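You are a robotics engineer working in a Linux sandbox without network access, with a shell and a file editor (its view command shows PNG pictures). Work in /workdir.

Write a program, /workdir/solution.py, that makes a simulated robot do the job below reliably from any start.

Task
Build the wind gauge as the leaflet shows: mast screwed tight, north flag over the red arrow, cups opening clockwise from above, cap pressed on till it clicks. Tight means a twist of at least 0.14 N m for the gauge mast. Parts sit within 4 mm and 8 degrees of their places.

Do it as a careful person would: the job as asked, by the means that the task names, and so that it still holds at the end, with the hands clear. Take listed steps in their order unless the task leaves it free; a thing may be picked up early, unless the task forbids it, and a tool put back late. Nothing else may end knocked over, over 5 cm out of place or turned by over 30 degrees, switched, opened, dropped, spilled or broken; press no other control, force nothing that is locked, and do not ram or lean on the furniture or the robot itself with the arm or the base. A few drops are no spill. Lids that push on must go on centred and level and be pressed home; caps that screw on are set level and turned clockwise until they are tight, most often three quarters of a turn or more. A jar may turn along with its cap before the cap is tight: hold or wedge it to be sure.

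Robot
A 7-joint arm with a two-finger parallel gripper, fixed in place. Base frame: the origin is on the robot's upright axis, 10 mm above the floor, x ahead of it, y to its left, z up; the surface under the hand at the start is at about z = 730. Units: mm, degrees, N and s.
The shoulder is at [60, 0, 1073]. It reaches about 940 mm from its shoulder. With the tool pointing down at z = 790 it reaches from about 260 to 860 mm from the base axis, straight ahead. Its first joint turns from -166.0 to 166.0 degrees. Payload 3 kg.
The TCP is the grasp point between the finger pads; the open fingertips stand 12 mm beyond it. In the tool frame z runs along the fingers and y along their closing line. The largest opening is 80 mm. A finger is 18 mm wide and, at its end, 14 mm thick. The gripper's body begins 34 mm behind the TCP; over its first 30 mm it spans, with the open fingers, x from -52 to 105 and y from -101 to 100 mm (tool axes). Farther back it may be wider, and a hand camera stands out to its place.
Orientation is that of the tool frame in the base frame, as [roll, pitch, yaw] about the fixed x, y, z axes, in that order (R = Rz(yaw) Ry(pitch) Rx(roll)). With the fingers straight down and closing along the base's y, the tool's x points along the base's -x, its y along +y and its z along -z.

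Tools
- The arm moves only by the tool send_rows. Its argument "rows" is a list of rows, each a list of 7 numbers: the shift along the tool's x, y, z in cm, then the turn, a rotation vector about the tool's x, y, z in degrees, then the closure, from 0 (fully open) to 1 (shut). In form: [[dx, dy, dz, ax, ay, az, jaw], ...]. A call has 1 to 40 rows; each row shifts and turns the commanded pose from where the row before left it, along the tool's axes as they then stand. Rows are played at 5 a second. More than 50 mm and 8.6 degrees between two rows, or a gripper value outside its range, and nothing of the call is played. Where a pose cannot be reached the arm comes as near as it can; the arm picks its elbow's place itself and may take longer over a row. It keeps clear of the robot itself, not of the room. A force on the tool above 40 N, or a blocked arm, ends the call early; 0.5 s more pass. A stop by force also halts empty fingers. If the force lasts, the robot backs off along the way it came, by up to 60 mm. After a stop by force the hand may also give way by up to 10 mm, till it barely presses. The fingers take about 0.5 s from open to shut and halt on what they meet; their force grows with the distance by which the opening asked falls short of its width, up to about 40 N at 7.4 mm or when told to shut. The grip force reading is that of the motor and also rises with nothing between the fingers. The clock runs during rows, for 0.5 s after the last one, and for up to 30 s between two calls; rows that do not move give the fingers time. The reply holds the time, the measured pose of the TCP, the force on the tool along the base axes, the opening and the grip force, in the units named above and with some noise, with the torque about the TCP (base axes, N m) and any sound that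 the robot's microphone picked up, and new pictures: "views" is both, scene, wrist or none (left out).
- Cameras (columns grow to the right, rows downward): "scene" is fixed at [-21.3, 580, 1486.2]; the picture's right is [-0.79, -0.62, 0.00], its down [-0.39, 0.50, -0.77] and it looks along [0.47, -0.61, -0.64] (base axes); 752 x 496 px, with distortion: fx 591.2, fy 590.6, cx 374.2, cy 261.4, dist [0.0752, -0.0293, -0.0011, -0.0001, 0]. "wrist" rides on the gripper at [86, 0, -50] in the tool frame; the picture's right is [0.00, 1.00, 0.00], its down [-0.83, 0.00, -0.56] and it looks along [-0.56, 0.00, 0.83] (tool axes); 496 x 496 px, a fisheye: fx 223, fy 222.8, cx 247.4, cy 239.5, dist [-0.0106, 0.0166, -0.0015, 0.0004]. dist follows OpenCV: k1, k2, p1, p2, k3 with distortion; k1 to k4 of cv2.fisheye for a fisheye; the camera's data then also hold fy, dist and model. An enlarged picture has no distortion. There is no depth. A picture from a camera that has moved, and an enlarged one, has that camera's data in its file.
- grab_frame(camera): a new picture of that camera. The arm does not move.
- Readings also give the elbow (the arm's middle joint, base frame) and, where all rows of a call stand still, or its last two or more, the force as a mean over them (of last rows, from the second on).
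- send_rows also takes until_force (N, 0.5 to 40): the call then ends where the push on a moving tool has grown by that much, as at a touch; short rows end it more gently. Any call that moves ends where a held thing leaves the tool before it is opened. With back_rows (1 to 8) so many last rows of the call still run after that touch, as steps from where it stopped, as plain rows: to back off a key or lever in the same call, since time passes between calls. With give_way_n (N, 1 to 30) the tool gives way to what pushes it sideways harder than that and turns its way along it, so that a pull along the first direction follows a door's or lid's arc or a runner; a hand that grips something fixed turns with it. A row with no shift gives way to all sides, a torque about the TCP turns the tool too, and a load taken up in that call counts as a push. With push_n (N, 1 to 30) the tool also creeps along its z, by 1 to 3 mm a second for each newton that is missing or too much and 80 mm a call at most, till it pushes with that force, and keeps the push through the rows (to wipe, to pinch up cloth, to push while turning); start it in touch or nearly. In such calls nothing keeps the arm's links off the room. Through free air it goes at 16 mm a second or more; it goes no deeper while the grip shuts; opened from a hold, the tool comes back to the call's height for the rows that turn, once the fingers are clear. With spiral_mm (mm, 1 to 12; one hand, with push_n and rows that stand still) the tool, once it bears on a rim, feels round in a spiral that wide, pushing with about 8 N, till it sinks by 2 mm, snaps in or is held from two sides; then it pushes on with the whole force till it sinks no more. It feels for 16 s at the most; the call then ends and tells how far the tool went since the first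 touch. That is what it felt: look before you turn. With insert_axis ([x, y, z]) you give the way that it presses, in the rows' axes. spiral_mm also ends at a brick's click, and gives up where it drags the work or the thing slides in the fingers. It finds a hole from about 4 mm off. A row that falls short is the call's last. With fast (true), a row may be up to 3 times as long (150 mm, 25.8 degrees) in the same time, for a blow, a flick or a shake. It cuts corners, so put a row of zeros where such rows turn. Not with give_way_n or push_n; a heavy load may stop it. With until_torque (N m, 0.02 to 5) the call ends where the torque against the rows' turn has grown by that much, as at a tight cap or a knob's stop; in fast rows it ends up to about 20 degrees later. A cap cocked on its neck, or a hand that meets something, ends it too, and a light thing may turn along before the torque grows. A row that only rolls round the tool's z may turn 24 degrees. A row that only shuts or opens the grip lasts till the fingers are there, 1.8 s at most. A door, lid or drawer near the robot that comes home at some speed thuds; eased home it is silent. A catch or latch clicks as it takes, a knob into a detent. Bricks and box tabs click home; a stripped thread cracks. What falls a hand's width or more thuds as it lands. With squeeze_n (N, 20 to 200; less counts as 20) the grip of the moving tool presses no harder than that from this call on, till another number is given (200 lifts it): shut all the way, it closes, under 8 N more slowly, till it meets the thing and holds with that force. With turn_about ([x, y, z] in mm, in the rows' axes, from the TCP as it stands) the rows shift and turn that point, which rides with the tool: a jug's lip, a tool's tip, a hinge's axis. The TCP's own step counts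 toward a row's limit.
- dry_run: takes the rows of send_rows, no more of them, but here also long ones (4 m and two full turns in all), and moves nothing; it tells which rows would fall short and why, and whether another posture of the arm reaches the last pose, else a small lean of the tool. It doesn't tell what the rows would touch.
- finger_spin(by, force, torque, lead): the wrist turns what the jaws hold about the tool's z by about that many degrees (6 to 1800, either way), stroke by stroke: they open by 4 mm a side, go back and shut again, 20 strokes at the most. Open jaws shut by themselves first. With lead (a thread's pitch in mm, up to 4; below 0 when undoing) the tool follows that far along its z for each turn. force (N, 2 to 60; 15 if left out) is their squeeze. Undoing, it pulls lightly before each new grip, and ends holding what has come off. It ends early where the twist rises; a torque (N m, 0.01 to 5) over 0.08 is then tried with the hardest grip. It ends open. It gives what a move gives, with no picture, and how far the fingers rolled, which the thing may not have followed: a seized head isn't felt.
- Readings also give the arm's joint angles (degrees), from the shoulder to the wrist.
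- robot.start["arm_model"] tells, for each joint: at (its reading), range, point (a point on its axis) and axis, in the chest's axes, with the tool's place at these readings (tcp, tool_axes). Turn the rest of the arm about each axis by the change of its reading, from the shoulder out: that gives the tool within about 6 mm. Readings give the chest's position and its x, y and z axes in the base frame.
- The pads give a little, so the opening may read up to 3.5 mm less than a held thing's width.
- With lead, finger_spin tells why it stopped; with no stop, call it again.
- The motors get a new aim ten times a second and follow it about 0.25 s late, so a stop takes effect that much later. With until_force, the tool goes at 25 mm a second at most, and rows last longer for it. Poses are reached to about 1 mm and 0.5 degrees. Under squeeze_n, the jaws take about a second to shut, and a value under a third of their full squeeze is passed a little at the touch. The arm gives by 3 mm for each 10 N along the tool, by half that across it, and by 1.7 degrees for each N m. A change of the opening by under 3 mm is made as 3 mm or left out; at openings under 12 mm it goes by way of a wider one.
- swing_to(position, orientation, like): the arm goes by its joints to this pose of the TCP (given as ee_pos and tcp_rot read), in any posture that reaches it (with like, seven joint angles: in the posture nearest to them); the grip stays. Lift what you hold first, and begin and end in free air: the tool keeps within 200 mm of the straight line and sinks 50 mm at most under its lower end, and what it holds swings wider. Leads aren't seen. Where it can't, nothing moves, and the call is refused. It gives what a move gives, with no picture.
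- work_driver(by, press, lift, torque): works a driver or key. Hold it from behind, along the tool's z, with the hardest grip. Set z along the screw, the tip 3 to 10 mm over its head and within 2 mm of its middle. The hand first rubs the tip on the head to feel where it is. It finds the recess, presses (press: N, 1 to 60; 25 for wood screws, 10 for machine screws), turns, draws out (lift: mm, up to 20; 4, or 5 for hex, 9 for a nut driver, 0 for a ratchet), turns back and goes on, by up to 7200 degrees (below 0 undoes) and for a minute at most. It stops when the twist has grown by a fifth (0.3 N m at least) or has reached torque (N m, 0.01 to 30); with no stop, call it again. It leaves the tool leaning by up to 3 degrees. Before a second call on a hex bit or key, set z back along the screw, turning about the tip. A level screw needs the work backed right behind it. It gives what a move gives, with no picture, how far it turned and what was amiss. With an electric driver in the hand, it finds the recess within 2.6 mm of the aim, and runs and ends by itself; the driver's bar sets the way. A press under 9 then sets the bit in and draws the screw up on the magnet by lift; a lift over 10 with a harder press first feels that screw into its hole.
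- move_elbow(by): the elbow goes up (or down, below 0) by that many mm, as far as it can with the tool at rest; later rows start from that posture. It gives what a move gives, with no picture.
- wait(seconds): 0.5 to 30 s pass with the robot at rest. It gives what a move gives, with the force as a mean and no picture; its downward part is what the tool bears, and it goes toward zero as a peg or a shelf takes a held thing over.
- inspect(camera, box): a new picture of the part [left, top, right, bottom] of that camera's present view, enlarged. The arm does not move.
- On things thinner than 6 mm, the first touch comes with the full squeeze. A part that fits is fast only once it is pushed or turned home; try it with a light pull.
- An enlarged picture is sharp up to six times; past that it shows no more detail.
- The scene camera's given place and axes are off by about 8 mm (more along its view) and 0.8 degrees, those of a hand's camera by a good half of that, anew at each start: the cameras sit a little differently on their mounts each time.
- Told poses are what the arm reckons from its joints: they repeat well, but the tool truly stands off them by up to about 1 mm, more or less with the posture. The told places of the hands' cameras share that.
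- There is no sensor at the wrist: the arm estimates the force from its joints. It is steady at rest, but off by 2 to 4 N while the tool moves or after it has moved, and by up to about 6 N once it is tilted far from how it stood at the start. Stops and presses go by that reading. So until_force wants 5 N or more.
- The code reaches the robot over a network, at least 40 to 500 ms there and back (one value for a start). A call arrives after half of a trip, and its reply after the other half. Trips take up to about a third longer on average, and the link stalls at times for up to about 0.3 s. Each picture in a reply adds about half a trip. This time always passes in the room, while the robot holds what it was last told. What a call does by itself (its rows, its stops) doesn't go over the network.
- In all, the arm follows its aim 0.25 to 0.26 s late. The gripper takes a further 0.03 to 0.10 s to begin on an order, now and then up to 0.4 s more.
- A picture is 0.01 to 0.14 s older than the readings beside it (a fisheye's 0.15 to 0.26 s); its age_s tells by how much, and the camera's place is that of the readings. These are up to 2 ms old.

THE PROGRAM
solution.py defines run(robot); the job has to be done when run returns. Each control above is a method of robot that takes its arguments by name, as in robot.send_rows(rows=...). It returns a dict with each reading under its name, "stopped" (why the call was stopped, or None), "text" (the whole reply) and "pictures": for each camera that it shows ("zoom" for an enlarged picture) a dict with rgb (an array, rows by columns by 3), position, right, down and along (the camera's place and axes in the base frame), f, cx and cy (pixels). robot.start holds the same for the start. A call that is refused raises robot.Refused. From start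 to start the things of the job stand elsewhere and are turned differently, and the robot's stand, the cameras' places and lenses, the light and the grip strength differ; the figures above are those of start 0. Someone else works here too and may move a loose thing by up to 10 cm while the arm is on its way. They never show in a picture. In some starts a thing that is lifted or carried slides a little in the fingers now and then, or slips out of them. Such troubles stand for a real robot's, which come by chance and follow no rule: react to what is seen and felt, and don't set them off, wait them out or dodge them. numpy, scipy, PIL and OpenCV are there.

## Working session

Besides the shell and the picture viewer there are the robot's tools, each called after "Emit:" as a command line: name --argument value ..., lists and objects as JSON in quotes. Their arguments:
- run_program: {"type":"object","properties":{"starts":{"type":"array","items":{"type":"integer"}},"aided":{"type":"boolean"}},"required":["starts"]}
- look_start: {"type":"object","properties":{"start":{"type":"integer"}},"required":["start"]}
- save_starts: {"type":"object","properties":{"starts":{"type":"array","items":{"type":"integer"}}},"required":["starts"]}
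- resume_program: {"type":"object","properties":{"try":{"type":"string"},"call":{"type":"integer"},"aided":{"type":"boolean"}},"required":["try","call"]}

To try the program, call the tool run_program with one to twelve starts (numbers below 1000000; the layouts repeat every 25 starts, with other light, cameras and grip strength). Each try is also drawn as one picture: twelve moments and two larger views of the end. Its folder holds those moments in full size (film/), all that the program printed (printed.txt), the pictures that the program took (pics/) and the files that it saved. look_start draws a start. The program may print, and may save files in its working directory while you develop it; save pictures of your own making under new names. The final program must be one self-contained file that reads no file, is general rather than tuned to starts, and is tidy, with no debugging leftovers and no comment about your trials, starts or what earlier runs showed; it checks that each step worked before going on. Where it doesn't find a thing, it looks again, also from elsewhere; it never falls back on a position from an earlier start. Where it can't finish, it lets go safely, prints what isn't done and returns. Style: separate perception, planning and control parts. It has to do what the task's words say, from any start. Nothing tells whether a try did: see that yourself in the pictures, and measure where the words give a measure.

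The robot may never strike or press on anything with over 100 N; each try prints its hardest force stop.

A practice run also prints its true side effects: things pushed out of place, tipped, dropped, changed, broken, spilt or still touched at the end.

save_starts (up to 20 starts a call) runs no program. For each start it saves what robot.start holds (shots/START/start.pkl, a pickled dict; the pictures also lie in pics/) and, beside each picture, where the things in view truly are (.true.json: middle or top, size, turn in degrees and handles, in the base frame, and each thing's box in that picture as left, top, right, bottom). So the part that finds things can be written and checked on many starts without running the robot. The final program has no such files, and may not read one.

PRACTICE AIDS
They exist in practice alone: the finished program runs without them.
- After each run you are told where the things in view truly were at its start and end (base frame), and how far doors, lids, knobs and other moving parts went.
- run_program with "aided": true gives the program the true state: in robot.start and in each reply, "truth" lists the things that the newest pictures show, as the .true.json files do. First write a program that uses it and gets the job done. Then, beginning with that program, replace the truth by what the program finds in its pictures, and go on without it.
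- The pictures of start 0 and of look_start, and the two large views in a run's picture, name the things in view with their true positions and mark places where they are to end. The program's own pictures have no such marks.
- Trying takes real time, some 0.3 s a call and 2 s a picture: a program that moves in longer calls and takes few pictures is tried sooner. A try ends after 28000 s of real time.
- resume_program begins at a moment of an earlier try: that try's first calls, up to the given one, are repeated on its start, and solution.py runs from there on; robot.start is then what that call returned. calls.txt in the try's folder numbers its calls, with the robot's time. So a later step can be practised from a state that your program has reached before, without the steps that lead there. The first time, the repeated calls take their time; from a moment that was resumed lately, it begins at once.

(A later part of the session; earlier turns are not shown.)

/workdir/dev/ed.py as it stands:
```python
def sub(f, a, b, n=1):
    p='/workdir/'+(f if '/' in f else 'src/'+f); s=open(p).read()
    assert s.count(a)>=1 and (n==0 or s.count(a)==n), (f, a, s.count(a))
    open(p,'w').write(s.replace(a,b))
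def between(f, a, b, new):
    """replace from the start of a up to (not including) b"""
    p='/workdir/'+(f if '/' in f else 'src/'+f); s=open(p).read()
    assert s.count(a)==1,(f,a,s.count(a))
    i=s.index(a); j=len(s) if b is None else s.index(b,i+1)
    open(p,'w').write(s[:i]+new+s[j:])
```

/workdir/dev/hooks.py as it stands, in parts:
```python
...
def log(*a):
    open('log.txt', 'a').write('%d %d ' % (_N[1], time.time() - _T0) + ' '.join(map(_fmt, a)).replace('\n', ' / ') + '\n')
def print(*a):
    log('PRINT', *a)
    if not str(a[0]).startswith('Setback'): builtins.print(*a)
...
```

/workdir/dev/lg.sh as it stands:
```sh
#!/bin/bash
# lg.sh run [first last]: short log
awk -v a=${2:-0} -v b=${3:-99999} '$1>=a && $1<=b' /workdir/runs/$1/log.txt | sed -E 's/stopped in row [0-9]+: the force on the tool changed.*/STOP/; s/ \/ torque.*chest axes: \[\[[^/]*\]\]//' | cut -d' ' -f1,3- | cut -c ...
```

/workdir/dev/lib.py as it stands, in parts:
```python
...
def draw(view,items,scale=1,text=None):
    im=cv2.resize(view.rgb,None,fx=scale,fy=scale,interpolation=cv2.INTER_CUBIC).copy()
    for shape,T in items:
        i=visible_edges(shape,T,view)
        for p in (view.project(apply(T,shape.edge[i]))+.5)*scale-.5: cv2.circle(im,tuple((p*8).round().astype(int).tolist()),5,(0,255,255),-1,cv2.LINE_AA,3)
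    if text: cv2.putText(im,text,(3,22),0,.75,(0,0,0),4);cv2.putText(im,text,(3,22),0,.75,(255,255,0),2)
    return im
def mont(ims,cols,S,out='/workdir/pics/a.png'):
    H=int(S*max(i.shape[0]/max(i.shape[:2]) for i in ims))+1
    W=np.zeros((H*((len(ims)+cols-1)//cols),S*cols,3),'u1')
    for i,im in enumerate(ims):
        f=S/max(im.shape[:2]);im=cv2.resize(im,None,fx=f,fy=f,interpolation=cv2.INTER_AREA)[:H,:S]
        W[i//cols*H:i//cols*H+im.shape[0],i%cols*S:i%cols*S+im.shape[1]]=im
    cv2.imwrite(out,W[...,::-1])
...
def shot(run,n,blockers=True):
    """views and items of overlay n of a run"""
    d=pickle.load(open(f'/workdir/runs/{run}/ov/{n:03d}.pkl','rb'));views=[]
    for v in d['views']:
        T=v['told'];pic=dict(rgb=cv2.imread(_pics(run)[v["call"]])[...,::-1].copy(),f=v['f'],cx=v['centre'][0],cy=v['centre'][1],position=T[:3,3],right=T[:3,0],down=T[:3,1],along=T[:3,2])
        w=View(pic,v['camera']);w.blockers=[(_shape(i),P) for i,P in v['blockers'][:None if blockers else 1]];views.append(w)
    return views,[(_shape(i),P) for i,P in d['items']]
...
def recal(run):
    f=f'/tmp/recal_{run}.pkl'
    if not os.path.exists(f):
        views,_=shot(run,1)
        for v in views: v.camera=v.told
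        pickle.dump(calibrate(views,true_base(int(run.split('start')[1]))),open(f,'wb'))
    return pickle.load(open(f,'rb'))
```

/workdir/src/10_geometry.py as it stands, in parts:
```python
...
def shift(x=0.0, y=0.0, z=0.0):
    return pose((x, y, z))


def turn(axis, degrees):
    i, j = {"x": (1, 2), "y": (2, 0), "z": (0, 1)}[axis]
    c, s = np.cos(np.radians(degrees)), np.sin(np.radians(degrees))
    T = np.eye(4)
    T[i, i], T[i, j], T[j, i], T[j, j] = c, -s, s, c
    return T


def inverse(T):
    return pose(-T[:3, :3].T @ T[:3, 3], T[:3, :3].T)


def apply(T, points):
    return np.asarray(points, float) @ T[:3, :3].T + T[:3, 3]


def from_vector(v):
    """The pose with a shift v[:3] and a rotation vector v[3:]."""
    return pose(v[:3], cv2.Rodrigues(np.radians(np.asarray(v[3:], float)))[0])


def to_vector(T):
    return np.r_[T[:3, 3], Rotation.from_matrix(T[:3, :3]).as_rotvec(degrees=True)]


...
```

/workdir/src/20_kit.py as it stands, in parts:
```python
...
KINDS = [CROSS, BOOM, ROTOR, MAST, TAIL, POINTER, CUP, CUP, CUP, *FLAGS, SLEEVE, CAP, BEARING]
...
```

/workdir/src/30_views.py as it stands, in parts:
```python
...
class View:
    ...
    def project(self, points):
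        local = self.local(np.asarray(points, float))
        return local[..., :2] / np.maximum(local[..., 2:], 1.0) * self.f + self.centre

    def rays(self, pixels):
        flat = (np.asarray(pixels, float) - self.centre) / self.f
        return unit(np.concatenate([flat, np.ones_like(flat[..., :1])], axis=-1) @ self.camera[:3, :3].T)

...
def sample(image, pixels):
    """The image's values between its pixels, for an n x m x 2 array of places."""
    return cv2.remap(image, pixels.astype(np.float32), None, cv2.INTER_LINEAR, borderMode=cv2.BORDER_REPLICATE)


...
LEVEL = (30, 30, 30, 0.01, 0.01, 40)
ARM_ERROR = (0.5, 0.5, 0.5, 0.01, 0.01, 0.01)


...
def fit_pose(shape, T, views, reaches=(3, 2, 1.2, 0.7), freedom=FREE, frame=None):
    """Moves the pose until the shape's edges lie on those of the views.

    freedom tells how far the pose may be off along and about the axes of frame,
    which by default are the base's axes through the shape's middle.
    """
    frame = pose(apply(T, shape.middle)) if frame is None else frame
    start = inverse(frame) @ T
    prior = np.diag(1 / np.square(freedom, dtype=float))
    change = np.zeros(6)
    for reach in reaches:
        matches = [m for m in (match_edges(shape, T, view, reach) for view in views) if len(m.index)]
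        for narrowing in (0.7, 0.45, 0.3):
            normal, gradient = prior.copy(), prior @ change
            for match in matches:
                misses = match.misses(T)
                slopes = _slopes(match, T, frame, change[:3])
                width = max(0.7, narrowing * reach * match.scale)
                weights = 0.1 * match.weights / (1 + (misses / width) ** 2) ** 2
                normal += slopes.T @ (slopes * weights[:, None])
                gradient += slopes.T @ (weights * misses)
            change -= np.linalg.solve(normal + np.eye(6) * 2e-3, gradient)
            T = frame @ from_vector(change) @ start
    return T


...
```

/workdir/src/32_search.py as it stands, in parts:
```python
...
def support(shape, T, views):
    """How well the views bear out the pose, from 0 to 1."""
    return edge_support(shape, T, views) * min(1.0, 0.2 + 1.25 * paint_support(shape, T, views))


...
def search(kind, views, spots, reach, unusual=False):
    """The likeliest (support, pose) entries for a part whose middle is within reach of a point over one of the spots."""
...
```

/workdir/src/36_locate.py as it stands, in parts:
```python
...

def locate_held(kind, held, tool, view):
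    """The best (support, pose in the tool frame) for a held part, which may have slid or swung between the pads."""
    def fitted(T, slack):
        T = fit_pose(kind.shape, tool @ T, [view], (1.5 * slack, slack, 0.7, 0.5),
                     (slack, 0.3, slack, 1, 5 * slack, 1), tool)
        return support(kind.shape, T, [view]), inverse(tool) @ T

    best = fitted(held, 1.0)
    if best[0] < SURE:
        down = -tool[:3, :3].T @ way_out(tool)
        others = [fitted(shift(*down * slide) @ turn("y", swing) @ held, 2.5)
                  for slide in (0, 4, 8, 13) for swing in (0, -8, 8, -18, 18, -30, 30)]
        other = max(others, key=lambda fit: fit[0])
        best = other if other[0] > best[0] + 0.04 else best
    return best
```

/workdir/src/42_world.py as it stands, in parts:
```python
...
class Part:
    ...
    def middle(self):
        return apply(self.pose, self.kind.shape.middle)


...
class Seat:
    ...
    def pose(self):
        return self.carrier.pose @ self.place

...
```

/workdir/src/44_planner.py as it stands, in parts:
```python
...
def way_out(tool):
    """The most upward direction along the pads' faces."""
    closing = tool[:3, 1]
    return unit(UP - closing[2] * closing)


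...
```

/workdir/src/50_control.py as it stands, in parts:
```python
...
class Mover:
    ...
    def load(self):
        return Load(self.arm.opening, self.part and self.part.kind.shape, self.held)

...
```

View /workdir/pics/a.png

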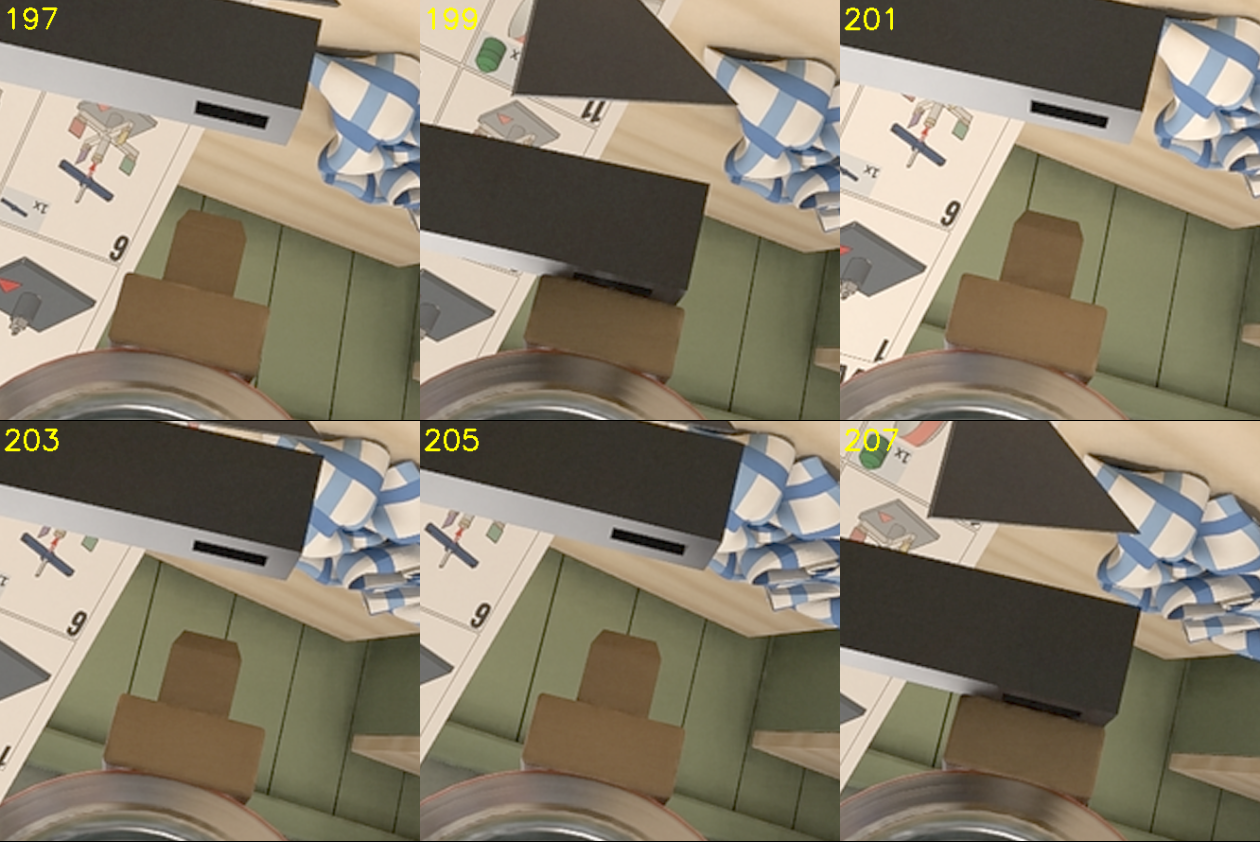

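```bash
cd /workdir && cat > dev/ins.py <<'EOF'
import sys,re,numpy as np
np.set_printoptions(suppress=True,precision=1,linewidth=200)
pat=sys.argv[1]
def vec(s): return np.array(s.split('[')[1].split(']')[0].split(),float)
for run in sys.argv[2:]:
    cur=None
    def out():
        if cur and cur['e']: print(run.split('start')[1],cur['n'],cur['p'],'swing',' '.join('%.1f'%h[4] for h in cur['h'][:4]),'sc %.2f'%cur['s'][0],'yaw',' '.join('%.1f'%h[5] for h in cur['c'][:3]),'enter',' '.join(cur['e'][:6]))
    for l in open(f'/workdir/runs/{run}/log.txt'):
        if ' PLAN ' in l:
            out();m=re.search(r'PLAN (.*) -> (.*) (h\d+|R) c\S+ (\S+)',l)
            cur=dict(n=l.split()[0],p=f'{m[1].split()[-1]}>{m[2][-5:]} {m[3]} {m[4]}',h=[],e=[],c=[],s=[]) if re.search(pat,m[1]) else None
        elif cur and ' held ' in l and '#' in l: cur['h'].append(vec(l));cur['s'].append(float(l.split('[')[0].split()[-1]))
        elif cur and ' carrier ' in l: cur['c'].append(vec(l))
        elif cur and ' enter ' in l: cur['e'].append('%.0f'%vec(l)[2]+('s' if 'stopped' in l else ''))
    out()
EOF
python3 dev/ins.py cup 019_start{4,10,12,15,16,18,19,22}; python3 dev/ins.py 'pointer|tail' 019_start{4,10,12,15,16,18,19,22}
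```

```text
4 1159 cup>rotor h8 -20>+72 swing -0.0 -0.1 -0.6 sc 0.63 yaw -0.1 -0.5 enter -12
4 1212 cup>rotor h9 -5>+83 swing -0.3 -0.0 -0.0 sc 0.64 yaw -0.5 -0.1 enter -14
4 1264 cup>rotor h7 +50>-42 swing 1.1 3.5 1.4 -0.6 sc 0.67 yaw 0.8 4.5 -0.7 enter -15 -6s -12
4 1385 cup>rotor h7 +25>-57 swing -1.6 1.0 0.3 sc 0.69 yaw 0.0 0.6 enter -13
10 1153 cup>rotor h6 -20>+83 swing 0.9 -0.7 0.4 sc 0.56 yaw 0.2 -0.5 enter -12
10 1260 cup>rotor h8 -5>+83 swing 0.1 0.7 -0.1 -0.0 sc 0.51 yaw -0.1 0.2 0.3 enter -4s -4s -13
10 1327 cup>rotor h9 -9>+81 swing -0.4 0.3 0.0 sc 0.59 yaw 1.2 0.5 enter -13
12 1392 cup>rotor h6 -9>+80 swing -0.2 -0.6 0.2 sc 0.58 yaw -0.2 -0.5 enter -14
12 1470 cup>rotor h9 -10>+83 swing -1.2 3.2 0.2 sc 0.61 yaw -0.4 0.4 enter -12
12 1523 cup>older h7 -40>+51 swing -0.2 0.0 sc 0.58 yaw 0.0 enter -12
12 1567 cup>rotor h6 +0>-2 swing 1.2 0.7 0.0 -0.1 sc 0.74 yaw 0.2 -1.0 -0.2 enter -6s -5s -4s -4s -3s -3s
12 1685 cup>rotor h8 +20>-72 swing -0.0 0.2 0.3 sc 0.75 yaw -0.1 -0.5 enter -13
15 1039 cup>rotor h6 -10>+79 swing -0.2 -0.7 0.1 sc 0.59 yaw -0.2 -0.1 enter -13
15 1093 cup>rotor h5 +50>-53 swing -0.4 -0.9 0.3 sc 0.65 yaw 0.1 -0.2 enter -12
15 1145 cup>rotor h8 +45>-50 swing 1.7 0.1 -0.8 sc 0.61 yaw 0.9 1.6 enter -13
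16 879 cup>rotor h8 +10>-81 swing 0.0 -1.5 0.0 sc 0.60 yaw -0.7 0.2 enter -12
16 933 cup>rotor h8 +20>-73 swing -1.0 0.4 0.3 sc 0.67 yaw -0.4 0.7 enter -13
16 985 cup>older h6 -20>+70 swing -0.6 -0.0 sc 0.64 yaw 0.0 enter -12
16 1027 cup>rotor h8 +30>+27 swing 0.0 0.3 0.0 sc 0.71 yaw -0.0 0.2 enter -13
18 957 cup>rotor h9 -10>+83 swing 0.2 0.5 -0.1 -0.0 sc 0.64 yaw -1.4 0.6 2.8 enter -5s -5s -12
18 1027 cup>rotor h9 -4>+83 swing 0.5 -0.6 -0.1 sc 0.62 yaw -0.1 -0.4 enter -12
18 1080 cup>rotor h8 -10>+81 swing -0.1 -0.7 -0.0 sc 0.58 yaw -0.0 -0.5 enter -13
19 1092 cup>rotor h9 -10>+83 swing -0.5 -0.5 0.1 sc 0.51 yaw 0.9 -0.4 enter -12
19 1146 cup>rotor h8 -15>+74 swing 0.5 0.0 0.0 sc 0.54 yaw -0.2 0.8 enter -12
19 1227 cup>rotor h7 +50>-42 swing 0.4 2.0 1.4 sc 0.62 yaw -0.2 -1.0 enter -13
22 935 cup>rotor h8 -10>+81 swing 0.4 0.0 -0.0 sc 0.66 yaw 0.2 -0.1 enter -12
22 1014 cup>rotor h6 +5>-81 swing -0.3 -0.4 0.4 sc 0.63 yaw -0.4 -0.2 enter -13
22 1067 cup>rotor h8 +40>-54 swing -0.7 -0.1 1.0 sc 0.69 yaw 0.1 -0.5 enter -11
4 919 pointer> boom h0 +0>+0 swing -0.1 0.9 -0.9 sc 0.85 yaw -0.2 -0.3 enter -13
4 972 tail> boom h0 -5>+1 swing -0.0 -0.7 -0.8 sc 0.89 yaw -0.0 -0.0 enter -13
10 923 pointer> boom h0 +0>+0 swing -0.9 0.1 -0.1 sc 0.82 yaw 0.6 0.1 enter -12
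10 976 tail> boom h0 -5>+1 swing 0.0 -0.2 -0.1 -0.0 sc 0.86 yaw 0.9 0.1 -0.5 enter -5s -4s -3s -12
12 1185 pointer> boom h0 +0>+0 swing -0.2 0.2 -0.2 sc 0.83 yaw -0.2 0.4 enter -14
12 1237 tail> boom h0 -5>+1 swing 1.6 -0.1 -0.0 sc 0.87 yaw -0.4 0.0 enter -13
15 94 pointer>older h0 +0>+0 swing 0.0 0.4 sc 0.83 yaw 0.0 enter -13
15 832 pointer> boom h0 +0>+0 swing -0.5 1.9 0.4 sc 0.83 yaw 0.5 0.0 enter -12
15 885 tail> boom h0 -5>+1 swing 0.1 -0.2 -0.1 sc 0.91 yaw 0.1 -0.6 enter -13
16 672 pointer> boom h0 +0>+0 swing -0.2 0.3 -0.3 sc 0.85 yaw -0.2 0.2 enter -13
16 725 tail> boom h0 -5>+2 swing 0.0 0.0 0.2 sc 0.92 yaw 0.3 -0.2 enter -12
18 716 pointer> boom h0 +0>+0 swing -0.6 0.9 0.4 sc 0.86 yaw -0.1 0.2 enter -14
18 769 tail> boom h0 -5>+2 swing -0.6 -0.1 -0.1 -0.2 sc 0.92 yaw -0.5 0.0 -0.2 enter -5s -4s -12
19 884 pointer> boom h0 +0>+0 swing -0.5 1.8 0.6 sc 0.79 yaw -1.0 0.5 enter -13
19 937 tail> boom h0 -5>+1 swing -0.2 -0.2 0.6 sc 0.92 yaw -0.0 -0.1 enter -12
22 656 pointer> boom h0 +0>+0 swing -0.4 0.7 0.5 sc 0.87 yaw 0.4 -0.1 enter -12
22 709 tail> boom h0 +0>+3 swing 0.8 -0.3 -0.1 sc 0.90 yaw 0.2 -0.3 enter -13
```

```bash
cd /workdir && cat > /tmp/t.py <<'EOF'
exec(open('/workdir/dev/lib.py').read())
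def num(run,call,k): return [int(l.split('#')[1].split()[0]) for l in open(f'runs/{run}/log.txt') if '#' in l and ' held ' in l and int(l.split()[0])>call][k]
ims=[]
for run,call in (('019_start4',1264),('019_start12',1470),('019_start15',832)):
    (a,),ia=shot(run,num(run,call,0));(b,),ib=shot(run,num(run,call,1))
    Ea=recal(run)[0]
    import re
    def tool(n):
        c=pickle.load(open(f'runs/{run}/ov/{n:03d}.pkl','rb'))['views'][0]['call'];l=open(f'runs/{run}/io.txt').readlines()[c-2]
        return pose(eval(re.search(r'ee_pos: (\[[^]]*\])',l)[1]),Rotation.from_euler('xyz',eval(re.search(r'tcp_rot: (\[[^]]*\])',l)[1]),degrees=True).as_matrix())
    Ta,Tb=tool(num(run,call,0)),tool(num(run,call,1))
    uv=np.stack(np.meshgrid(np.arange(a.size[0]),np.arange(a.size[1])),-1)
    pts=apply(Tb@inverse(Ta),a.eye+100*a.rays(uv));w=sample(b.rgb,b.project(pts))
    e=lambda x:np.clip(np.hypot(*[cv2.Sobel(np.sqrt(x.astype('f4')+12),-1,*o) for o in((1,0),(0,1))]).max(2)*40,0,255).astype('u1')
    ims+=[draw(a,ia),draw(b,ib),np.dstack([e(a.rgb),e(w),e(w)])]
mont(ims,3,480)
EOF
python3 /tmp/t.py
```

```text
(no output)
```

View /workdir/pics/a.png

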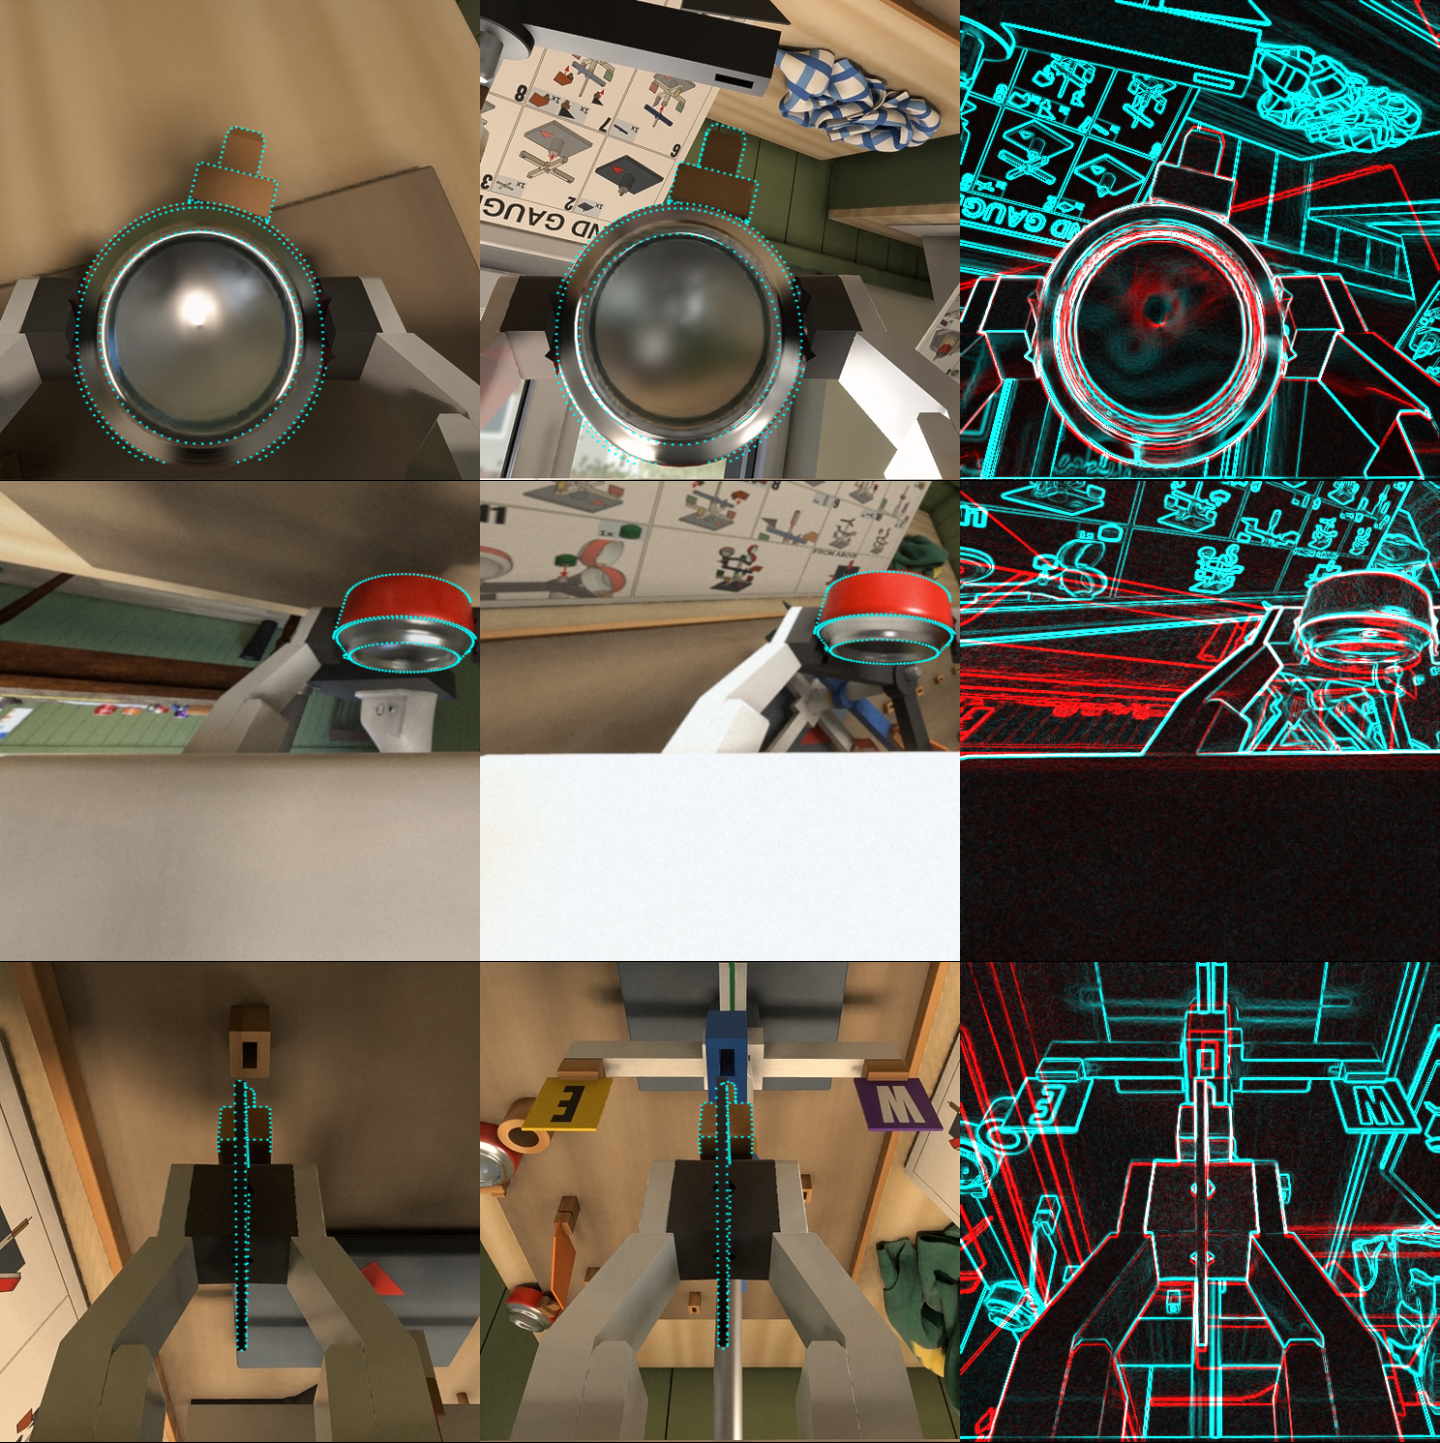

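```bash
cd /workdir && p(){ echo "--- $1"; dev/lg.sh 019_start$1 $2 $3 | cut -c1-105; }; p 18 769 822; p 10 976 1030 | grep -v held; p 18 957 1008 | grep -v held; grep inspect runs/019_start12/io.txt | awk '$1>1480 && $1<1500' | cut -c1-100
```

```text
--- 18
769 #116 examine vane tail 0.87
769 PLAN vane tail -> vane boom h0 c0.9 -5>+2 tcp[3.1 0 28]
775 #117 measure vane boom 0.92 [-0.1 0.1 0.5 1.1 0.2 0.1]
781 #118 hover vane tail 0.90 [0.7 -0.3 0 0 -0 0]
784 shut 1.60 1.60 [0.6 0.2 0.3 -0.1 -0.2 0.1]
787 #119 held vane tail 0.92 [0.2 0.2 0 0.1 -0.6 0] 1.60
792 #120 held vane tail 0.92 [0.3 0 0.3 -0.1 -0.1 0] 1.60
793 #121 carrier vane boom 0.87 [-0 -0.1 -0 0.1 -0 -0.5]
795 align [0.3 0 3.2] 0.57 [-0.3 0 -0.3]
796 enter [-0.6 0.6 -4.6] [-0.7 0.7 2] STOP
799 #122 held vane tail 0.90 [0.1 -0 0.2 -0 -0.1 -0.1] 1.60
800 #123 carrier vane boom 0.58 [0.1 -0.1 -0 0.2 0.7 0]
802 align [0.5 0.2 3.1] 0.66 [-0.1 -0.1 -0.9]
803 enter [0.2 0.6 -3.7] [-0.9 0.3 2.8] STOP
806 #124 held vane tail 0.91 [-0.2 0.3 0 -0 -0.2 0] 1.60
807 #125 carrier vane boom 0.62 [0.1 -0.2 -0 0.1 0.4 -0.2]
810 align [-0.2 -0.3 3.2] 0.41 [0.7 0.7 -0.2]
811 enter [1.4 -0.6 -11.6] [2.4 -3.2 2.9] None
813 #126 held vane tail 0.91 [0.1 -0.4 0.3 0 0.4 -0.2] 1.60
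814 #127 carrier vane boom 0.50 [-0 0.1 0 -0 0 -0.4]
815 home [1.8 0.1 0.1] [2.1 -4.3 10] None
--- 10
976 #164 examine vane tail 0.68
976 PLAN vane tail -> vane boom h0 c0.9 -5>+1 tcp[3.1 0 28]
982 #165 measure vane boom 0.89 [-0.7 -0.6 0.1 -0.2 0.1 0.1]
987 #166 hover vane tail 0.83 [1.4 -0.2 0 0 0 0.1]
990 shut 1.50 1.60 [-0.4 -0.3 -0.2 0.1 0.1 -0]
999 #169 carrier vane boom 0.76 [0.1 0.2 -0 0.2 0.5 0.9]
1002 align [0.9 0.4 3.3] 0.48 [-1.3 -0.5 -0.1]
1003 enter [0.2 0.5 -4.9] [-0.9 0 2.6] STOP
1007 #171 carrier vane boom 0.60 [0.2 0 -0 0 0.7 0.1]
1010 align [-0.6 0.4 2.6] 0.43 [-1.5 0.4 0.6]
1011 enter [0.5 1 -4.1] [-1.6 -0.1 3.2] STOP
1015 #173 carrier vane boom 0.59 [0.1 0.1 -0 -0.1 0.7 -0.5]
1018 align [0 0.3 3.2] 0.28 [-0.9 0.7 1.3]
1019 enter [0.2 0.3 -3] [-2 0 4.2] STOP
1023 #175 carrier vane boom 0.72 [-0 0 -0 -0.2 0.1 -0.1]
1025 align [0.4 0 2.5] 0.56 [-0.2 0.2 1.4]
1026 enter [-0.2 -0.1 -12.3] [-0.7 -0.5 1.9] None
1029 #177 carrier vane boom 0.77 [0 0 -0 -0.1 0.2 -0.4]
1030 home [0 0.3 -1.6] [0.5 -0.8 7.1] None
--- 18
957 #149 examine wind cup 0.73
957 PLAN wind cup -> three-armed rotor h9 c1.4 -10>+83 tcp[0.3 4.4 38.3]
963 #150 measure three-armed rotor 0.85 [-0.1 -0 0.5 -0.1 0.3 -0]
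969 #151 hover wind cup 0.60 [-0.1 0 -0.2 -0 -0.3 0]
972 shut 55.90 58.00 [-0.1 0.3 0.4 0.2 0.2 0.3]
982 #154 carrier three-armed rotor 0.46 [-0 -0.1 -0 0.1 0.1 -1.4]
985 align [0.5 -0.2 3.3] 0.42 [-3.1 3.1 1.9]
986 enter [-1 -0.2 -4.8] [-4.5 4.5 5.4] STOP
990 #156 carrier three-armed rotor 0.47 [-0 0.1 0 -0 -0.1 0.6]
993 align [-0.7 0.2 3.1] 0.53 [-4.1 3.6 2.2]
994 enter [0.9 -0.1 -5] [-4.2 3.1 5.6] STOP
998 #158 carrier three-armed rotor 0.57 [0.1 -0.2 -0 0.2 0.3 2.8]
1001 align [-0.6 0.4 2.9] 0.22 [-4.1 3.6 1.8]
1002 enter [0.2 1.4 -12.3] [-3.8 5.6 3.9] None
1005 #160 carrier three-armed rotor 0.55 [0.1 -0.1 -0 0.2 0.1 -0.2]
1006 home [0.8 1.3 -2.5] [-3 6.9 8] None
1481 inspect {'camera': 'wrist', 'box': '[114 181 340 405]'} -> 1.55 times; it has an f, cx and cy o
1487 inspect {'camera': 'wrist', 'box': '[93 260 285 447]'} -> 0.93 times; it has an f, cx and cy of
1493 inspect {'camera': 'wrist', 'box': '[93 260 285 447]'} -> 0.93 times; it has an f, cx and cy of
1494 inspect {'camera': 'wrist', 'box': '[124 283 334 483]'} -> 0.52 times; it has an f, cx and cy o
```

```bash
cd /workdir && p(){ echo "--- $1"; dev/lg.sh 019_start$1 $2 $3 | cut -c1-105; }; p 12 1545 1612; p 12 1740 1750; p 19 770 830 | grep -v REFUSED; p 19 345 420 | grep -v -E "held|align" | head -14
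```

```text
--- 12
1548 #203 held wind cup 0.46 [-0.3 0.1 0.1 -0.1 0 0] 56.00
1548 #204 carrier holder 0.00 [0 0 0 0 0 0]
1550 align [0.4 0.2 3.4] 0.28 [0.9 -0.5 1.1]
1551 enter [-0.6 0.5 -12.2] [0.5 -0.2 1.5] None
1552 home [-0.6 0.5 -1.5] [-0.7 -1.2 9.5] None
1561 #205 measure holder 0.79 [-0.1 0.2 0.1 1.1 -0.2 -0.4]
1567 #206 measure wind cup 0.54 [0.5 0.6 0.2 -2.1 -0.3 0.1]
1567 PLAN wind cup -> three-armed rotor h6 c1.0 +0>-2 tcp[-0 -2.1 41]
1573 #207 measure three-armed rotor 0.81 [-0.1 -0 -0.1 0 -0 0]
1579 #208 hover wind cup 0.49 [-0.4 -0.5 -0.1 0 0 -0.1]
1582 shut 57.50 58.00 [-0.3 -0.1 -0.3 0.2 -0.2 0.3]
1585 #209 held wind cup 0.74 [-0.8 0.1 0.6 -0.3 1.2 0.3] 57.50
1591 #210 held wind cup 0.67 [-0.2 -0.1 -0.2 0.1 0.7 0.1] 57.20
1592 #211 carrier three-armed rotor 0.79 [0 0.2 -0 -0.3 0.4 0.2]
1595 align [0.1 0.8 2.5] 0.40 [-1.5 -1.3 1.2]
1596 enter [0.4 -0.6 -6.5] [0.4 -1.7 3.5] STOP
1599 #212 held wind cup 0.66 [-0.4 0.2 -0.1 -0.2 0 -0] 57.20
1600 #213 carrier three-armed rotor 0.77 [-0.5 0.1 -0 -0.1 1.1 -1]
1603 align [-1.1 -0.4 2.3] 0.25 [-0.9 -1.1 0.6]
1604 enter [0 0.1 -5.3] [-0.6 -1.2 3] STOP
1607 #214 held wind cup 0.66 [0.3 -0 0.1 0 -0.1 0] 57.20
1608 #215 carrier three-armed rotor 0.79 [-0.4 0 -0 0.1 0.9 -0.2]
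1611 align [-0.1 0.3 2.8] 0.17 [-1.2 -2.1 0.3]
1612 enter [-0.1 -0.6 -4] [-0.6 -1.5 3.6] STOP
--- 12
1744 #243 measure gauge mast 0.77 [-0.4 -0 -0.1 -0 0.1 -0]
1745 PRINT Setback: the arm has no way to a pose.
--- 19
773 #122 hover vane boom 0.85 [0.2 -1 -0.2 0 -0 -0.1]
776 shut 11.20 12.00 [0.3 0.2 0.4 -0.1 0.6 -0.4]
779 #123 held vane boom 0.84 [4.5 0 8.6 -0.1 18.1 0.1] 11.20
785 #124 held vane boom 0.38 [-0.2 0 -0.3 0 -0.2 0] 11.20
785 #125 carrier gauge mast 0.53 [-0 -0.5 0 0 -0 -0]
787 align [0.3 -0.9 3.7] 0.21 [0.7 -0.1 0.2]
788 enter [0.1 0.4 -7.6] [0.9 0.1 0.6] None
789 down [1.1 -0 81.1] [-0.1 -1.4 2.7] STOP
790 down [1.1 0.1 81] [-0.4 -1 2.2] STOP
791 down [1.3 0.7 79.1] [0.5 -0.4 0.4] STOP
791 PRINT Setback: the vane boom sticks on its way down.
--- 19
351 #47 carrier holder 0.23 [0 0.2 -0 0 0 0]
354 enter [0.4 0.2 1.5] [1 -0.1 1.2] STOP
357 #49 carrier holder 0.22 [0 0.1 -0 -0 0 0]
360 enter [-0.9 -0.2 1.7] [0.2 1.4 0.9] STOP
363 #51 carrier holder 0.30 [0 0.2 -0 -0 0 0]
366 enter [-0.2 0.2 1.2] [-0.9 -0.5 1] STOP
369 #53 carrier holder 0.21 [0 0.1 -0 -0 -0 -0]
373 enter [0.3 0.5 1.9] [0.5 0 0.1] STOP
376 #55 carrier holder 0.30 [0 0.2 -0 -0 -0 -0]
379 enter [-0.2 -0.3 1.9] [0.5 0.8 0.2] STOP
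382 #57 carrier holder 0.26 [0 0.2 -0 -0 -0 -0]
385 enter [0.6 0.3 -10.5] [-3.3 -2.6 1.5] STOP
388 #59 carrier holder 0.19 [0 0.2 -0 -0 0 0]
```

```bash
cd /workdir && mkdir -p old && cp -r src old/src_019b && python3 - <<'EOF'
exec(open('dev/ed.py').read())
sub('30_views.py','''    which by default are the base's axes through the shape's middle.
    """''','''    which by default are the base's axes through the shape's middle. The errors
    of a view's edges go together, so each view counts the same however many it has.
    """''')
sub('30_views.py','''                weights = 0.1 * match.weights / (1 + (misses / width) ** 2) ** 2
''','''                trust = VIEW_TRUST / (len(misses) + 30) / match.scale ** 2
                weights = trust * match.weights / (1 + (misses / width) ** 2) ** 2
''')
sub('30_views.py','''ARM_ERROR = (0.5, 0.5, 0.5, 0.01, 0.01, 0.01)
''','''ARM_ERROR = (0.6, 0.6, 0.6, 0.01, 0.01, 0.01)
VIEW_TRUST = 100.0
''')
between('36_locate.py','def locate_held(',None,'''def locate_held(kind, held, tool, view):
    """The best (support, pose in the tool frame) for a held part, which may have slid or swung between the pads."""
    def fitted(T, reach, freedom):
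        T = fit_pose(kind.shape, tool @ T, [view], (reach, 0.6 * reach, 0.7, 0.5), freedom, tool)
        return support(kind.shape, T, [view]), inverse(tool) @ T

    unmoved = fitted(held, 1.8, (0.7, 0.7, 0.7, 0.5, 0.5, 0.5))
    down = -tool[:3, :3].T @ way_out(tool)
    slips = itertools.product((0, 2, 5, 9, 14), (0, -4, 4, -10, 10, -18, 18, -30, 30)) if unmoved[0] < 0.8 else ()
    others = [fitted(shift(*down * slide) @ turn("y", swing) @ held, 3.0, (3, 0.7, 3, 0.5, 8, 0.5)) for slide, swing in slips]
    other = max(others, key=lambda fit: fit[0], default=unmoved)
    return other if other[0] > unmoved[0] + 0.08 else unmoved
''')
EOF
cat > dev/heldtest.py <<'EOF'
exec(open('/workdir/dev/lib.py').read())
import re
from multiprocessing import Pool
def vec(s): return np.array(s.split('[')[1].split(']')[0].split(),float)
def f(run):
    io=open(f'runs/{run}/io.txt').readlines();out=[];held=None
    for l in open(f'runs/{run}/log.txt'):
        if ' PLAN ' in l: held=None;k=0;line=run[-2:]+' '+l.split()[0]+' '+' '.join(l.split('PLAN')[1].split()[1:2])+' '+l.split()[-4]
        if ' #' in l and ' held ' in l and k<3:
            n=int(l.split('#')[1].split()[0]);(v,),items=shot(run,n);c=int(l.split()[0]);r=io[c-2]
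            tool=pose(eval(re.search(r'ee_pos: (\[[^]]*\])',r)[1]),Rotation.from_euler('xyz',eval(re.search(r'tcp_rot: (\[[^]]*\])',r)[1]),degrees=True).as_matrix())
            kind=[q for q in KINDS if q.shape is items[0][0]][0];old=inverse(tool)@items[0][1]
            if held is None: held=inverse(from_vector(vec(l)))@old
            sc,new=locate_held(kind,held,tool,v);d=to_vector(new@inverse(held));held=new
            line+=' | %d/%d x%.1f z%.1f s%.1f (%.1f)'%(sc*100,100*support(kind.shape,items[0][1],[v]),d[0],d[2],d[4],vec(l)[4]);k+=1
            if k==2 and re.search(os.environ.get('P','.'),line): out.append(line)
    print('\n'.join(out),flush=True)
Pool(2).map(f,sys.argv[1:],1)
EOF
time python3 dev/heldtest.py 019_start{4,19,12,15}
```

```text
19 197 cross +0>+0 | 85/90 x-0.0 z-0.3 s-0.1 (-0.1) | 88/91 x0.0 z-0.2 s-0.1 (0.0)
19 245 mast +0>+0 | 73/58 x-0.1 z-0.1 s-0.1 (-0.2) | 70/64 x-0.1 z-0.1 s-0.1 (-0.2)
19 329 flag +0>+0 | 83/85 x-0.0 z-0.1 s-0.0 (0.5) | 83/86 x-0.0 z-0.1 s-0.0 (0.4)
19 432 flag +0>+0 | 83/76 x-0.1 z-0.1 s-0.0 (0.7) | 84/85 x-0.1 z-0.1 s-0.0 (-0.2)
19 481 flag +50>-48 | 72/66 x-1.3 z0.6 s-1.0 (-0.1) | 74/80 x-0.0 z-0.0 s0.0 (0.1)
19 556 flag -20>+80 | 77/70 x-0.3 z-0.3 s-0.0 (-0.4) | 86/85 x-0.1 z-0.3 s-0.0 (0.0)
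19 605 flag -20>+79 | 65/69 x-0.1 z-0.0 s0.1 (0.8) | 84/74 x0.1 z0.1 s0.0 (-0.2)
19 659 flag -5>-4 | 87/86 x-0.7 z-0.1 s-0.2 (-0.4) | 86/91 x0.1 z0.1 s0.0 (1.0)
19 709 bearing +40>+40 | 77/54 x0.0 z0.1 s0.0 (0.5) | 81/74 x0.2 z0.3 s0.0 (1.1)
19 762 boom -25>-25 | 85/83 x-0.2 z0.1 s-0.3 (18.1) | 84/37 x-0.2 z-0.2 s-0.1 (-0.2)
19 832 boom -15>-15 | 82/69 x-0.1 z-0.3 s0.0 (0.1) | 87/71 x1.4 z8.3 s25.5 (-0.1)
19 884 pointer +0>+0 | 81/79 x-0.1 z-0.7 s-0.4 (-0.5) | 80/83 x0.0 z0.0 s0.0 (1.8)
19 937 tail -5>+1 | 91/91 x0.0 z-0.0 s0.0 (-0.2) | 88/88 x0.0 z0.0 s-0.0 (-0.2)
19 989 sleeve +0>+0 | 71/67 x-0.1 z-0.1 s-0.0 (-0.2) | 57/55 x-0.1 z-0.2 s-0.0 (-0.3)
19 1042 rotor +0>+0 | 74/71 x-0.2 z-0.3 s-0.1 (0.1) | 80/82 x-0.1 z0.1 s0.0 (-0.1)
19 1092 cup -10>+83 | 59/51 x0.7 z-1.0 s-0.2 (-0.5) | 60/56 x-0.0 z-0.0 s-0.0 (-0.5)
19 1146 cup -15>+74 | 52/53 x-0.1 z-0.1 s0.0 (0.5) | 62/57 x0.7 z-0.8 s-0.6 (0.0)
19 1227 cup +50>-42 | 66/61 x-0.8 z-0.3 s2.3 (0.4) | 59/54 x-0.1 z-0.1 s-0.0 (2.0)
19 1281 cap +5>+5 | 72/54 x-0.8 z0.1 s-1.6 (-0.4) | 85/84 x-0.0 z-0.2 s0.0 (-0.8)
t4 90 cross +6>+1 | 86/87 x0.0 z0.0 s-0.0 (-0.1) | 31/91 x0.6 z1.1 s-6.4 (0.4)
t4 139 mast +0>+0 | 81/81 x0.1 z0.0 s0.1 (0.3) | 68/69 x0.0 z0.0 s0.0 (0.0)
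t4 321 flag -20>+80 | 32/33 x0.1 z0.2 s-0.0 (0.3) | 64/50 x-0.8 z1.9 s7.7 (-1.8)
t4 445 flag -20>+79 | 80/89 x-0.1 z0.1 s0.1 (0.5) | 87/93 x0.1 z0.2 s0.0 (-0.0)
t4 506 flag -5>-5 | 75/71 x0.1 z1.2 s-0.7 (0.9) | 88/86 x-0.0 z-0.0 s0.0 (-0.3)
t4 554 flag -20>+80 | 87/85 x-0.7 z0.7 s0.4 (0.5) | 91/90 x-0.0 z0.1 s0.1 (0.1)
t4 597 flag -5>-5 | 76/76 x-0.1 z-0.1 s-0.0 (-0.3) | 82/83 x-0.1 z-0.1 s-0.0 (-0.4)
t4 646 flag +40>-60 | 88/90 x-0.0 z-0.1 s-0.0 (-0.6) | 90/90 x2.5 z2.7 s-2.0 (-1.6)
t4 709 flag -20>+80 | 88/86 x-0.8 z1.1 s0.2 (0.5) | 92/88 x0.0 z0.1 s0.0 (0.0)
t4 764 flag +0>+0 | 81/84 x-0.0 z-0.0 s-0.0 (-0.6) | 80/87 x0.0 z-0.0 s-0.0 (-0.4)
t4 813 bearing +40>+39 | 90/54 x-3.5 z3.9 s-7.7 (-2.2) | 91/81 x-0.3 z-0.4 s-0.1 (1.6)
t4 866 boom -15>-14 | 83/83 x0.0 z0.1 s0.0 (0.0) | 86/86 x-0.1 z-0.1 s-0.0 (-0.0)
t4 919 pointer +0>+0 | 80/85 x-0.1 z-0.1 s-0.0 (-0.1) | 82/84 x-0.1 z-0.1 s-0.0 (0.9)
t4 972 tail -5>+1 | 90/89 x-0.0 z-0.0 s0.0 (-0.0) | 89/89 x-0.0 z-0.0 s-0.0 (-0.7)
t4 1057 sleeve -10>+80 | 81/83 x-0.1 z-0.2 s-0.0 (0.0) | 67/68 x0.0 z-0.1 s0.0 (0.1)
t4 1109 rotor +0>+0 | 83/84 x0.0 z0.1 s-0.0 (-0.1) | 86/86 x-0.0 z1.1 s4.0 (4.1)
t4 1159 cup -20>+72 | 62/63 x-0.1 z0.0 s0.0 (-0.0) | 59/62 x-0.1 z-0.2 s0.0 (-0.1)
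t4 1212 cup -5>+83 | 63/64 x-0.1 z-0.1 s-0.0 (-0.3) | 63/65 x0.1 z0.1 s-0.0 (-0.0)
t4 1264 cup +50>-42 | 63/66 x-0.2 z-0.2 s0.0 (1.1) | 60/54 x0.6 z1.0 s-4.4 (3.5)
t4 1385 cup +25>-57 | 67/68 x-0.1 z-0.2 s-0.0 (-1.6) | 69/69 x0.0 z0.0 s-0.0 (1.0)
t4 1440 cap +5>+5 | 73/77 x0.1 z0.2 s0.0 (-0.8) | 79/80 x-0.0 z-0.0 s-0.0 (-0.3)
15 94 pointer +0>+0 | 77/83 x0.0 z-0.0 s0.0 (0.0) | 74/83 x0.0 z-0.0 s0.0 (0.4)
15 129 cross -7>-10 | 79/84 x-0.0 z-0.2 s-0.2 (-0.4) | 68/68 x0.0 z0.1 s-0.0 (0.1)
15 178 mast +0>+0 | 82/67 x-0.1 z-0.1 s-0.1 (-0.2) | 71/64 x-0.2 z-0.1 s-0.1 (-0.4)
15 264 flag -20>+79 | 78/74 x0.3 z0.3 s-0.1 (-0.3) | 93/93 x-0.3 z-0.3 s0.1 (0.5)
15 309 flag -5>-4 | 73/79 x-0.1 z-0.1 s-0.0 (0.1) | 71/75 x-0.0 z-0.1 s-0.0 (0.8)
15 381 flag -20>+80 | 41/41 x-0.2 z-0.2 s0.1 (0.2) | 90/89 x-0.0 z0.0 s0.1 (0.1)
15 424 flag -5>-4 | 78/77 x-0.1 z-0.1 s-0.0 (0.4) | 80/84 x-0.0 z-0.0 s-0.0 (-0.2)
15 497 flag -20>+80 | 33/35 x-0.0 z0.0 s0.0 (0.4) | 91/91 x-0.2 z-0.1 s0.1 (-0.1)
15 571 flag -20>+79 | 43/42 x0.0 z-0.0 s-0.0 (-0.1) | 91/88 x0.2 z0.2 s-0.0 (-0.1)
15 625 flag +0>+0 | 81/83 x-0.0 z-0.0 s-0.0 (-0.3) | 82/85 x-0.1 z-0.0 s-0.0 (0.5)
15 673 bearing +40>+39 | 80/81 x-0.1 z-0.2 s-0.0 (0.7) | 83/87 x0.0 z-0.0 s0.0 (0.9)
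15 774 boom -15>-15 | 80/73 x-0.1 z-0.2 s-0.1 (-0.1) | 86/87 x-0.1 z-0.1 s0.0 (0.0)
15 832 pointer +0>+0 | 83/82 x-0.4 z-1.0 s0.6 (-0.5) | 73/80 x0.0 z0.0 s0.0 (1.9)
15 885 tail -5>+1 | 88/90 x-0.0 z-0.1 s0.0 (0.1) | 90/91 x0.0 z-0.0 s-0.0 (-0.2)
15 937 sleeve +0>+0 | 85/83 x-0.0 z0.0 s-0.0 (-0.1) | 80/75 x-0.2 z-0.2 s-0.0 (-0.0)
15 989 rotor +0>+0 | 84/86 x0.0 z-0.1 s-0.0 (0.0) | 82/82 x-0.2 z-0.3 s-0.1 (-0.2)
15 1039 cup -10>+79 | 58/59 x-0.0 z-0.1 s-0.0 (-0.2) | 63/63 x0.0 z-0.4 s-1.0 (-0.7)
15 1093 cup +50>-53 | 61/64 x-0.1 z-0.1 s-0.0 (-0.4) | 71/71 x-0.1 z-0.3 s-1.8 (-0.9)
15 1145 cup +45>-50 | 52/60 x0.0 z0.1 s-0.0 (1.7) | 55/59 x0.1 z0.3 s0.0 (0.1)
15 1200 cap +5>+5 | 84/87 x0.1 z0.1 s-0.0 (-0.8) | 86/89 x0.2 z0.3 s-0.0 (-0.3)
12 125 cross +0>+0 | 88/88 x-0.0 z0.1 s0.1 (0.1) | 40/91 x0.6 z2.8 s3.1 (-0.1)
12 174 mast +0>+0 | 68/69 x-0.1 z-0.1 s-0.0 (-0.1) | 72/72 x-0.0 z0.0 s0.0 (0.2)
12 634 flag +40>-60 | 85/86 x0.1 z0.2 s-0.0 (-0.4) | 79/80 x0.0 z0.2 s0.1 (0.6)
12 679 flag -5>-5 | 78/80 x-0.0 z0.1 s-0.0 (-0.4) | 80/82 x0.0 z0.0 s0.0 (-0.0)
12 751 flag +50>-50 | 88/90 x-0.1 z-0.0 s-0.0 (-0.7) | 83/89 x-0.2 z-0.1 s-0.0 (-1.3)
12 829 flag -20>+79 | 72/72 x0.0 z0.0 s-0.0 (0.1) | 88/88 x-0.0 z0.1 s0.0 (0.1)
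12 874 flag +40>+39 | 80/79 x-0.2 z-0.2 s0.0 (0.1) | 85/86 x0.1 z0.1 s-0.0 (-0.1)
12 926 flag -20>+79 | 88/88 x-0.3 z-0.3 s0.1 (0.2) | 86/88 x0.1 z0.3 s0.1 (0.2)
12 972 flag +40>+39 | 88/88 x-0.0 z0.1 s-0.0 (0.0) | 84/87 x0.0 z0.0 s-0.0 (0.0)
12 1028 flag -5>-5 | 81/81 x-0.0 z0.0 s-0.0 (-0.3) | 83/84 x-0.0 z0.0 s-0.0 (-0.1)
12 1080 bearing +40>+39 | 95/76 x-2.1 z1.2 s1.7 (0.4) | 93/83 x-0.1 z-0.3 s-0.0 (0.9)
12 1133 boom -25>-24 | 72/77 x-0.5 z0.0 s0.4 (0.5) | 67/73 x0.0 z0.1 s0.2 (0.3)
12 1185 pointer +0>+0 | 82/82 x-0.4 z-0.7 s-0.4 (-0.2) | 79/80 x-0.0 z-0.0 s0.0 (0.2)
12 1237 tail -5>+1 | 86/87 x-0.6 z-0.1 s1.6 (1.6) | 91/92 x0.1 z0.1 s-0.0 (-0.1)
12 1289 sleeve +0>+0 | 77/69 x-1.5 z0.2 s1.5 (0.3) | 78/73 x-0.0 z0.1 s-0.0 (0.2)
12 1342 rotor +0>+0 | 87/87 x-0.1 z-0.1 s-0.1 (-0.2) | 66/67 x-0.0 z0.1 s0.0 (0.1)
12 1392 cup -9>+80 | 54/58 x0.1 z0.2 s-0.0 (-0.2) | 54/58 x-0.0 z-0.1 s0.0 (-0.6)
12 1470 cup -10>+83 | 61/61 x0.1 z0.0 s-1.2 (-1.2) | 53/54 x0.3 z2.0 s3.2 (3.2)
12 1523 cup -40>+51 | 57/58 x-0.5 z1.1 s-0.2 (-0.2) | 48/46 x-0.1 z-0.1 s-0.0 (0.0)
12 1567 cup +0>-2 | 66/73 x-0.1 z0.2 s-0.0 (1.2) | 66/67 x-0.8 z0.2 s1.9 (0.7)
12 1685 cup +20>-72 | 73/75 x0.1 z0.0 s-0.0 (-0.0) | 63/64 x0.0 z0.2 s0.0 (0.2)
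12 1751 cap +5>+4 | 67/59 x-1.5 z0.7 s-0.3 (0.2) | 79/79 x0.3 z2.7 s-0.7 (-1.2)
real	0m49.548s
user	1m31.094s
sys	0m1.893s
```

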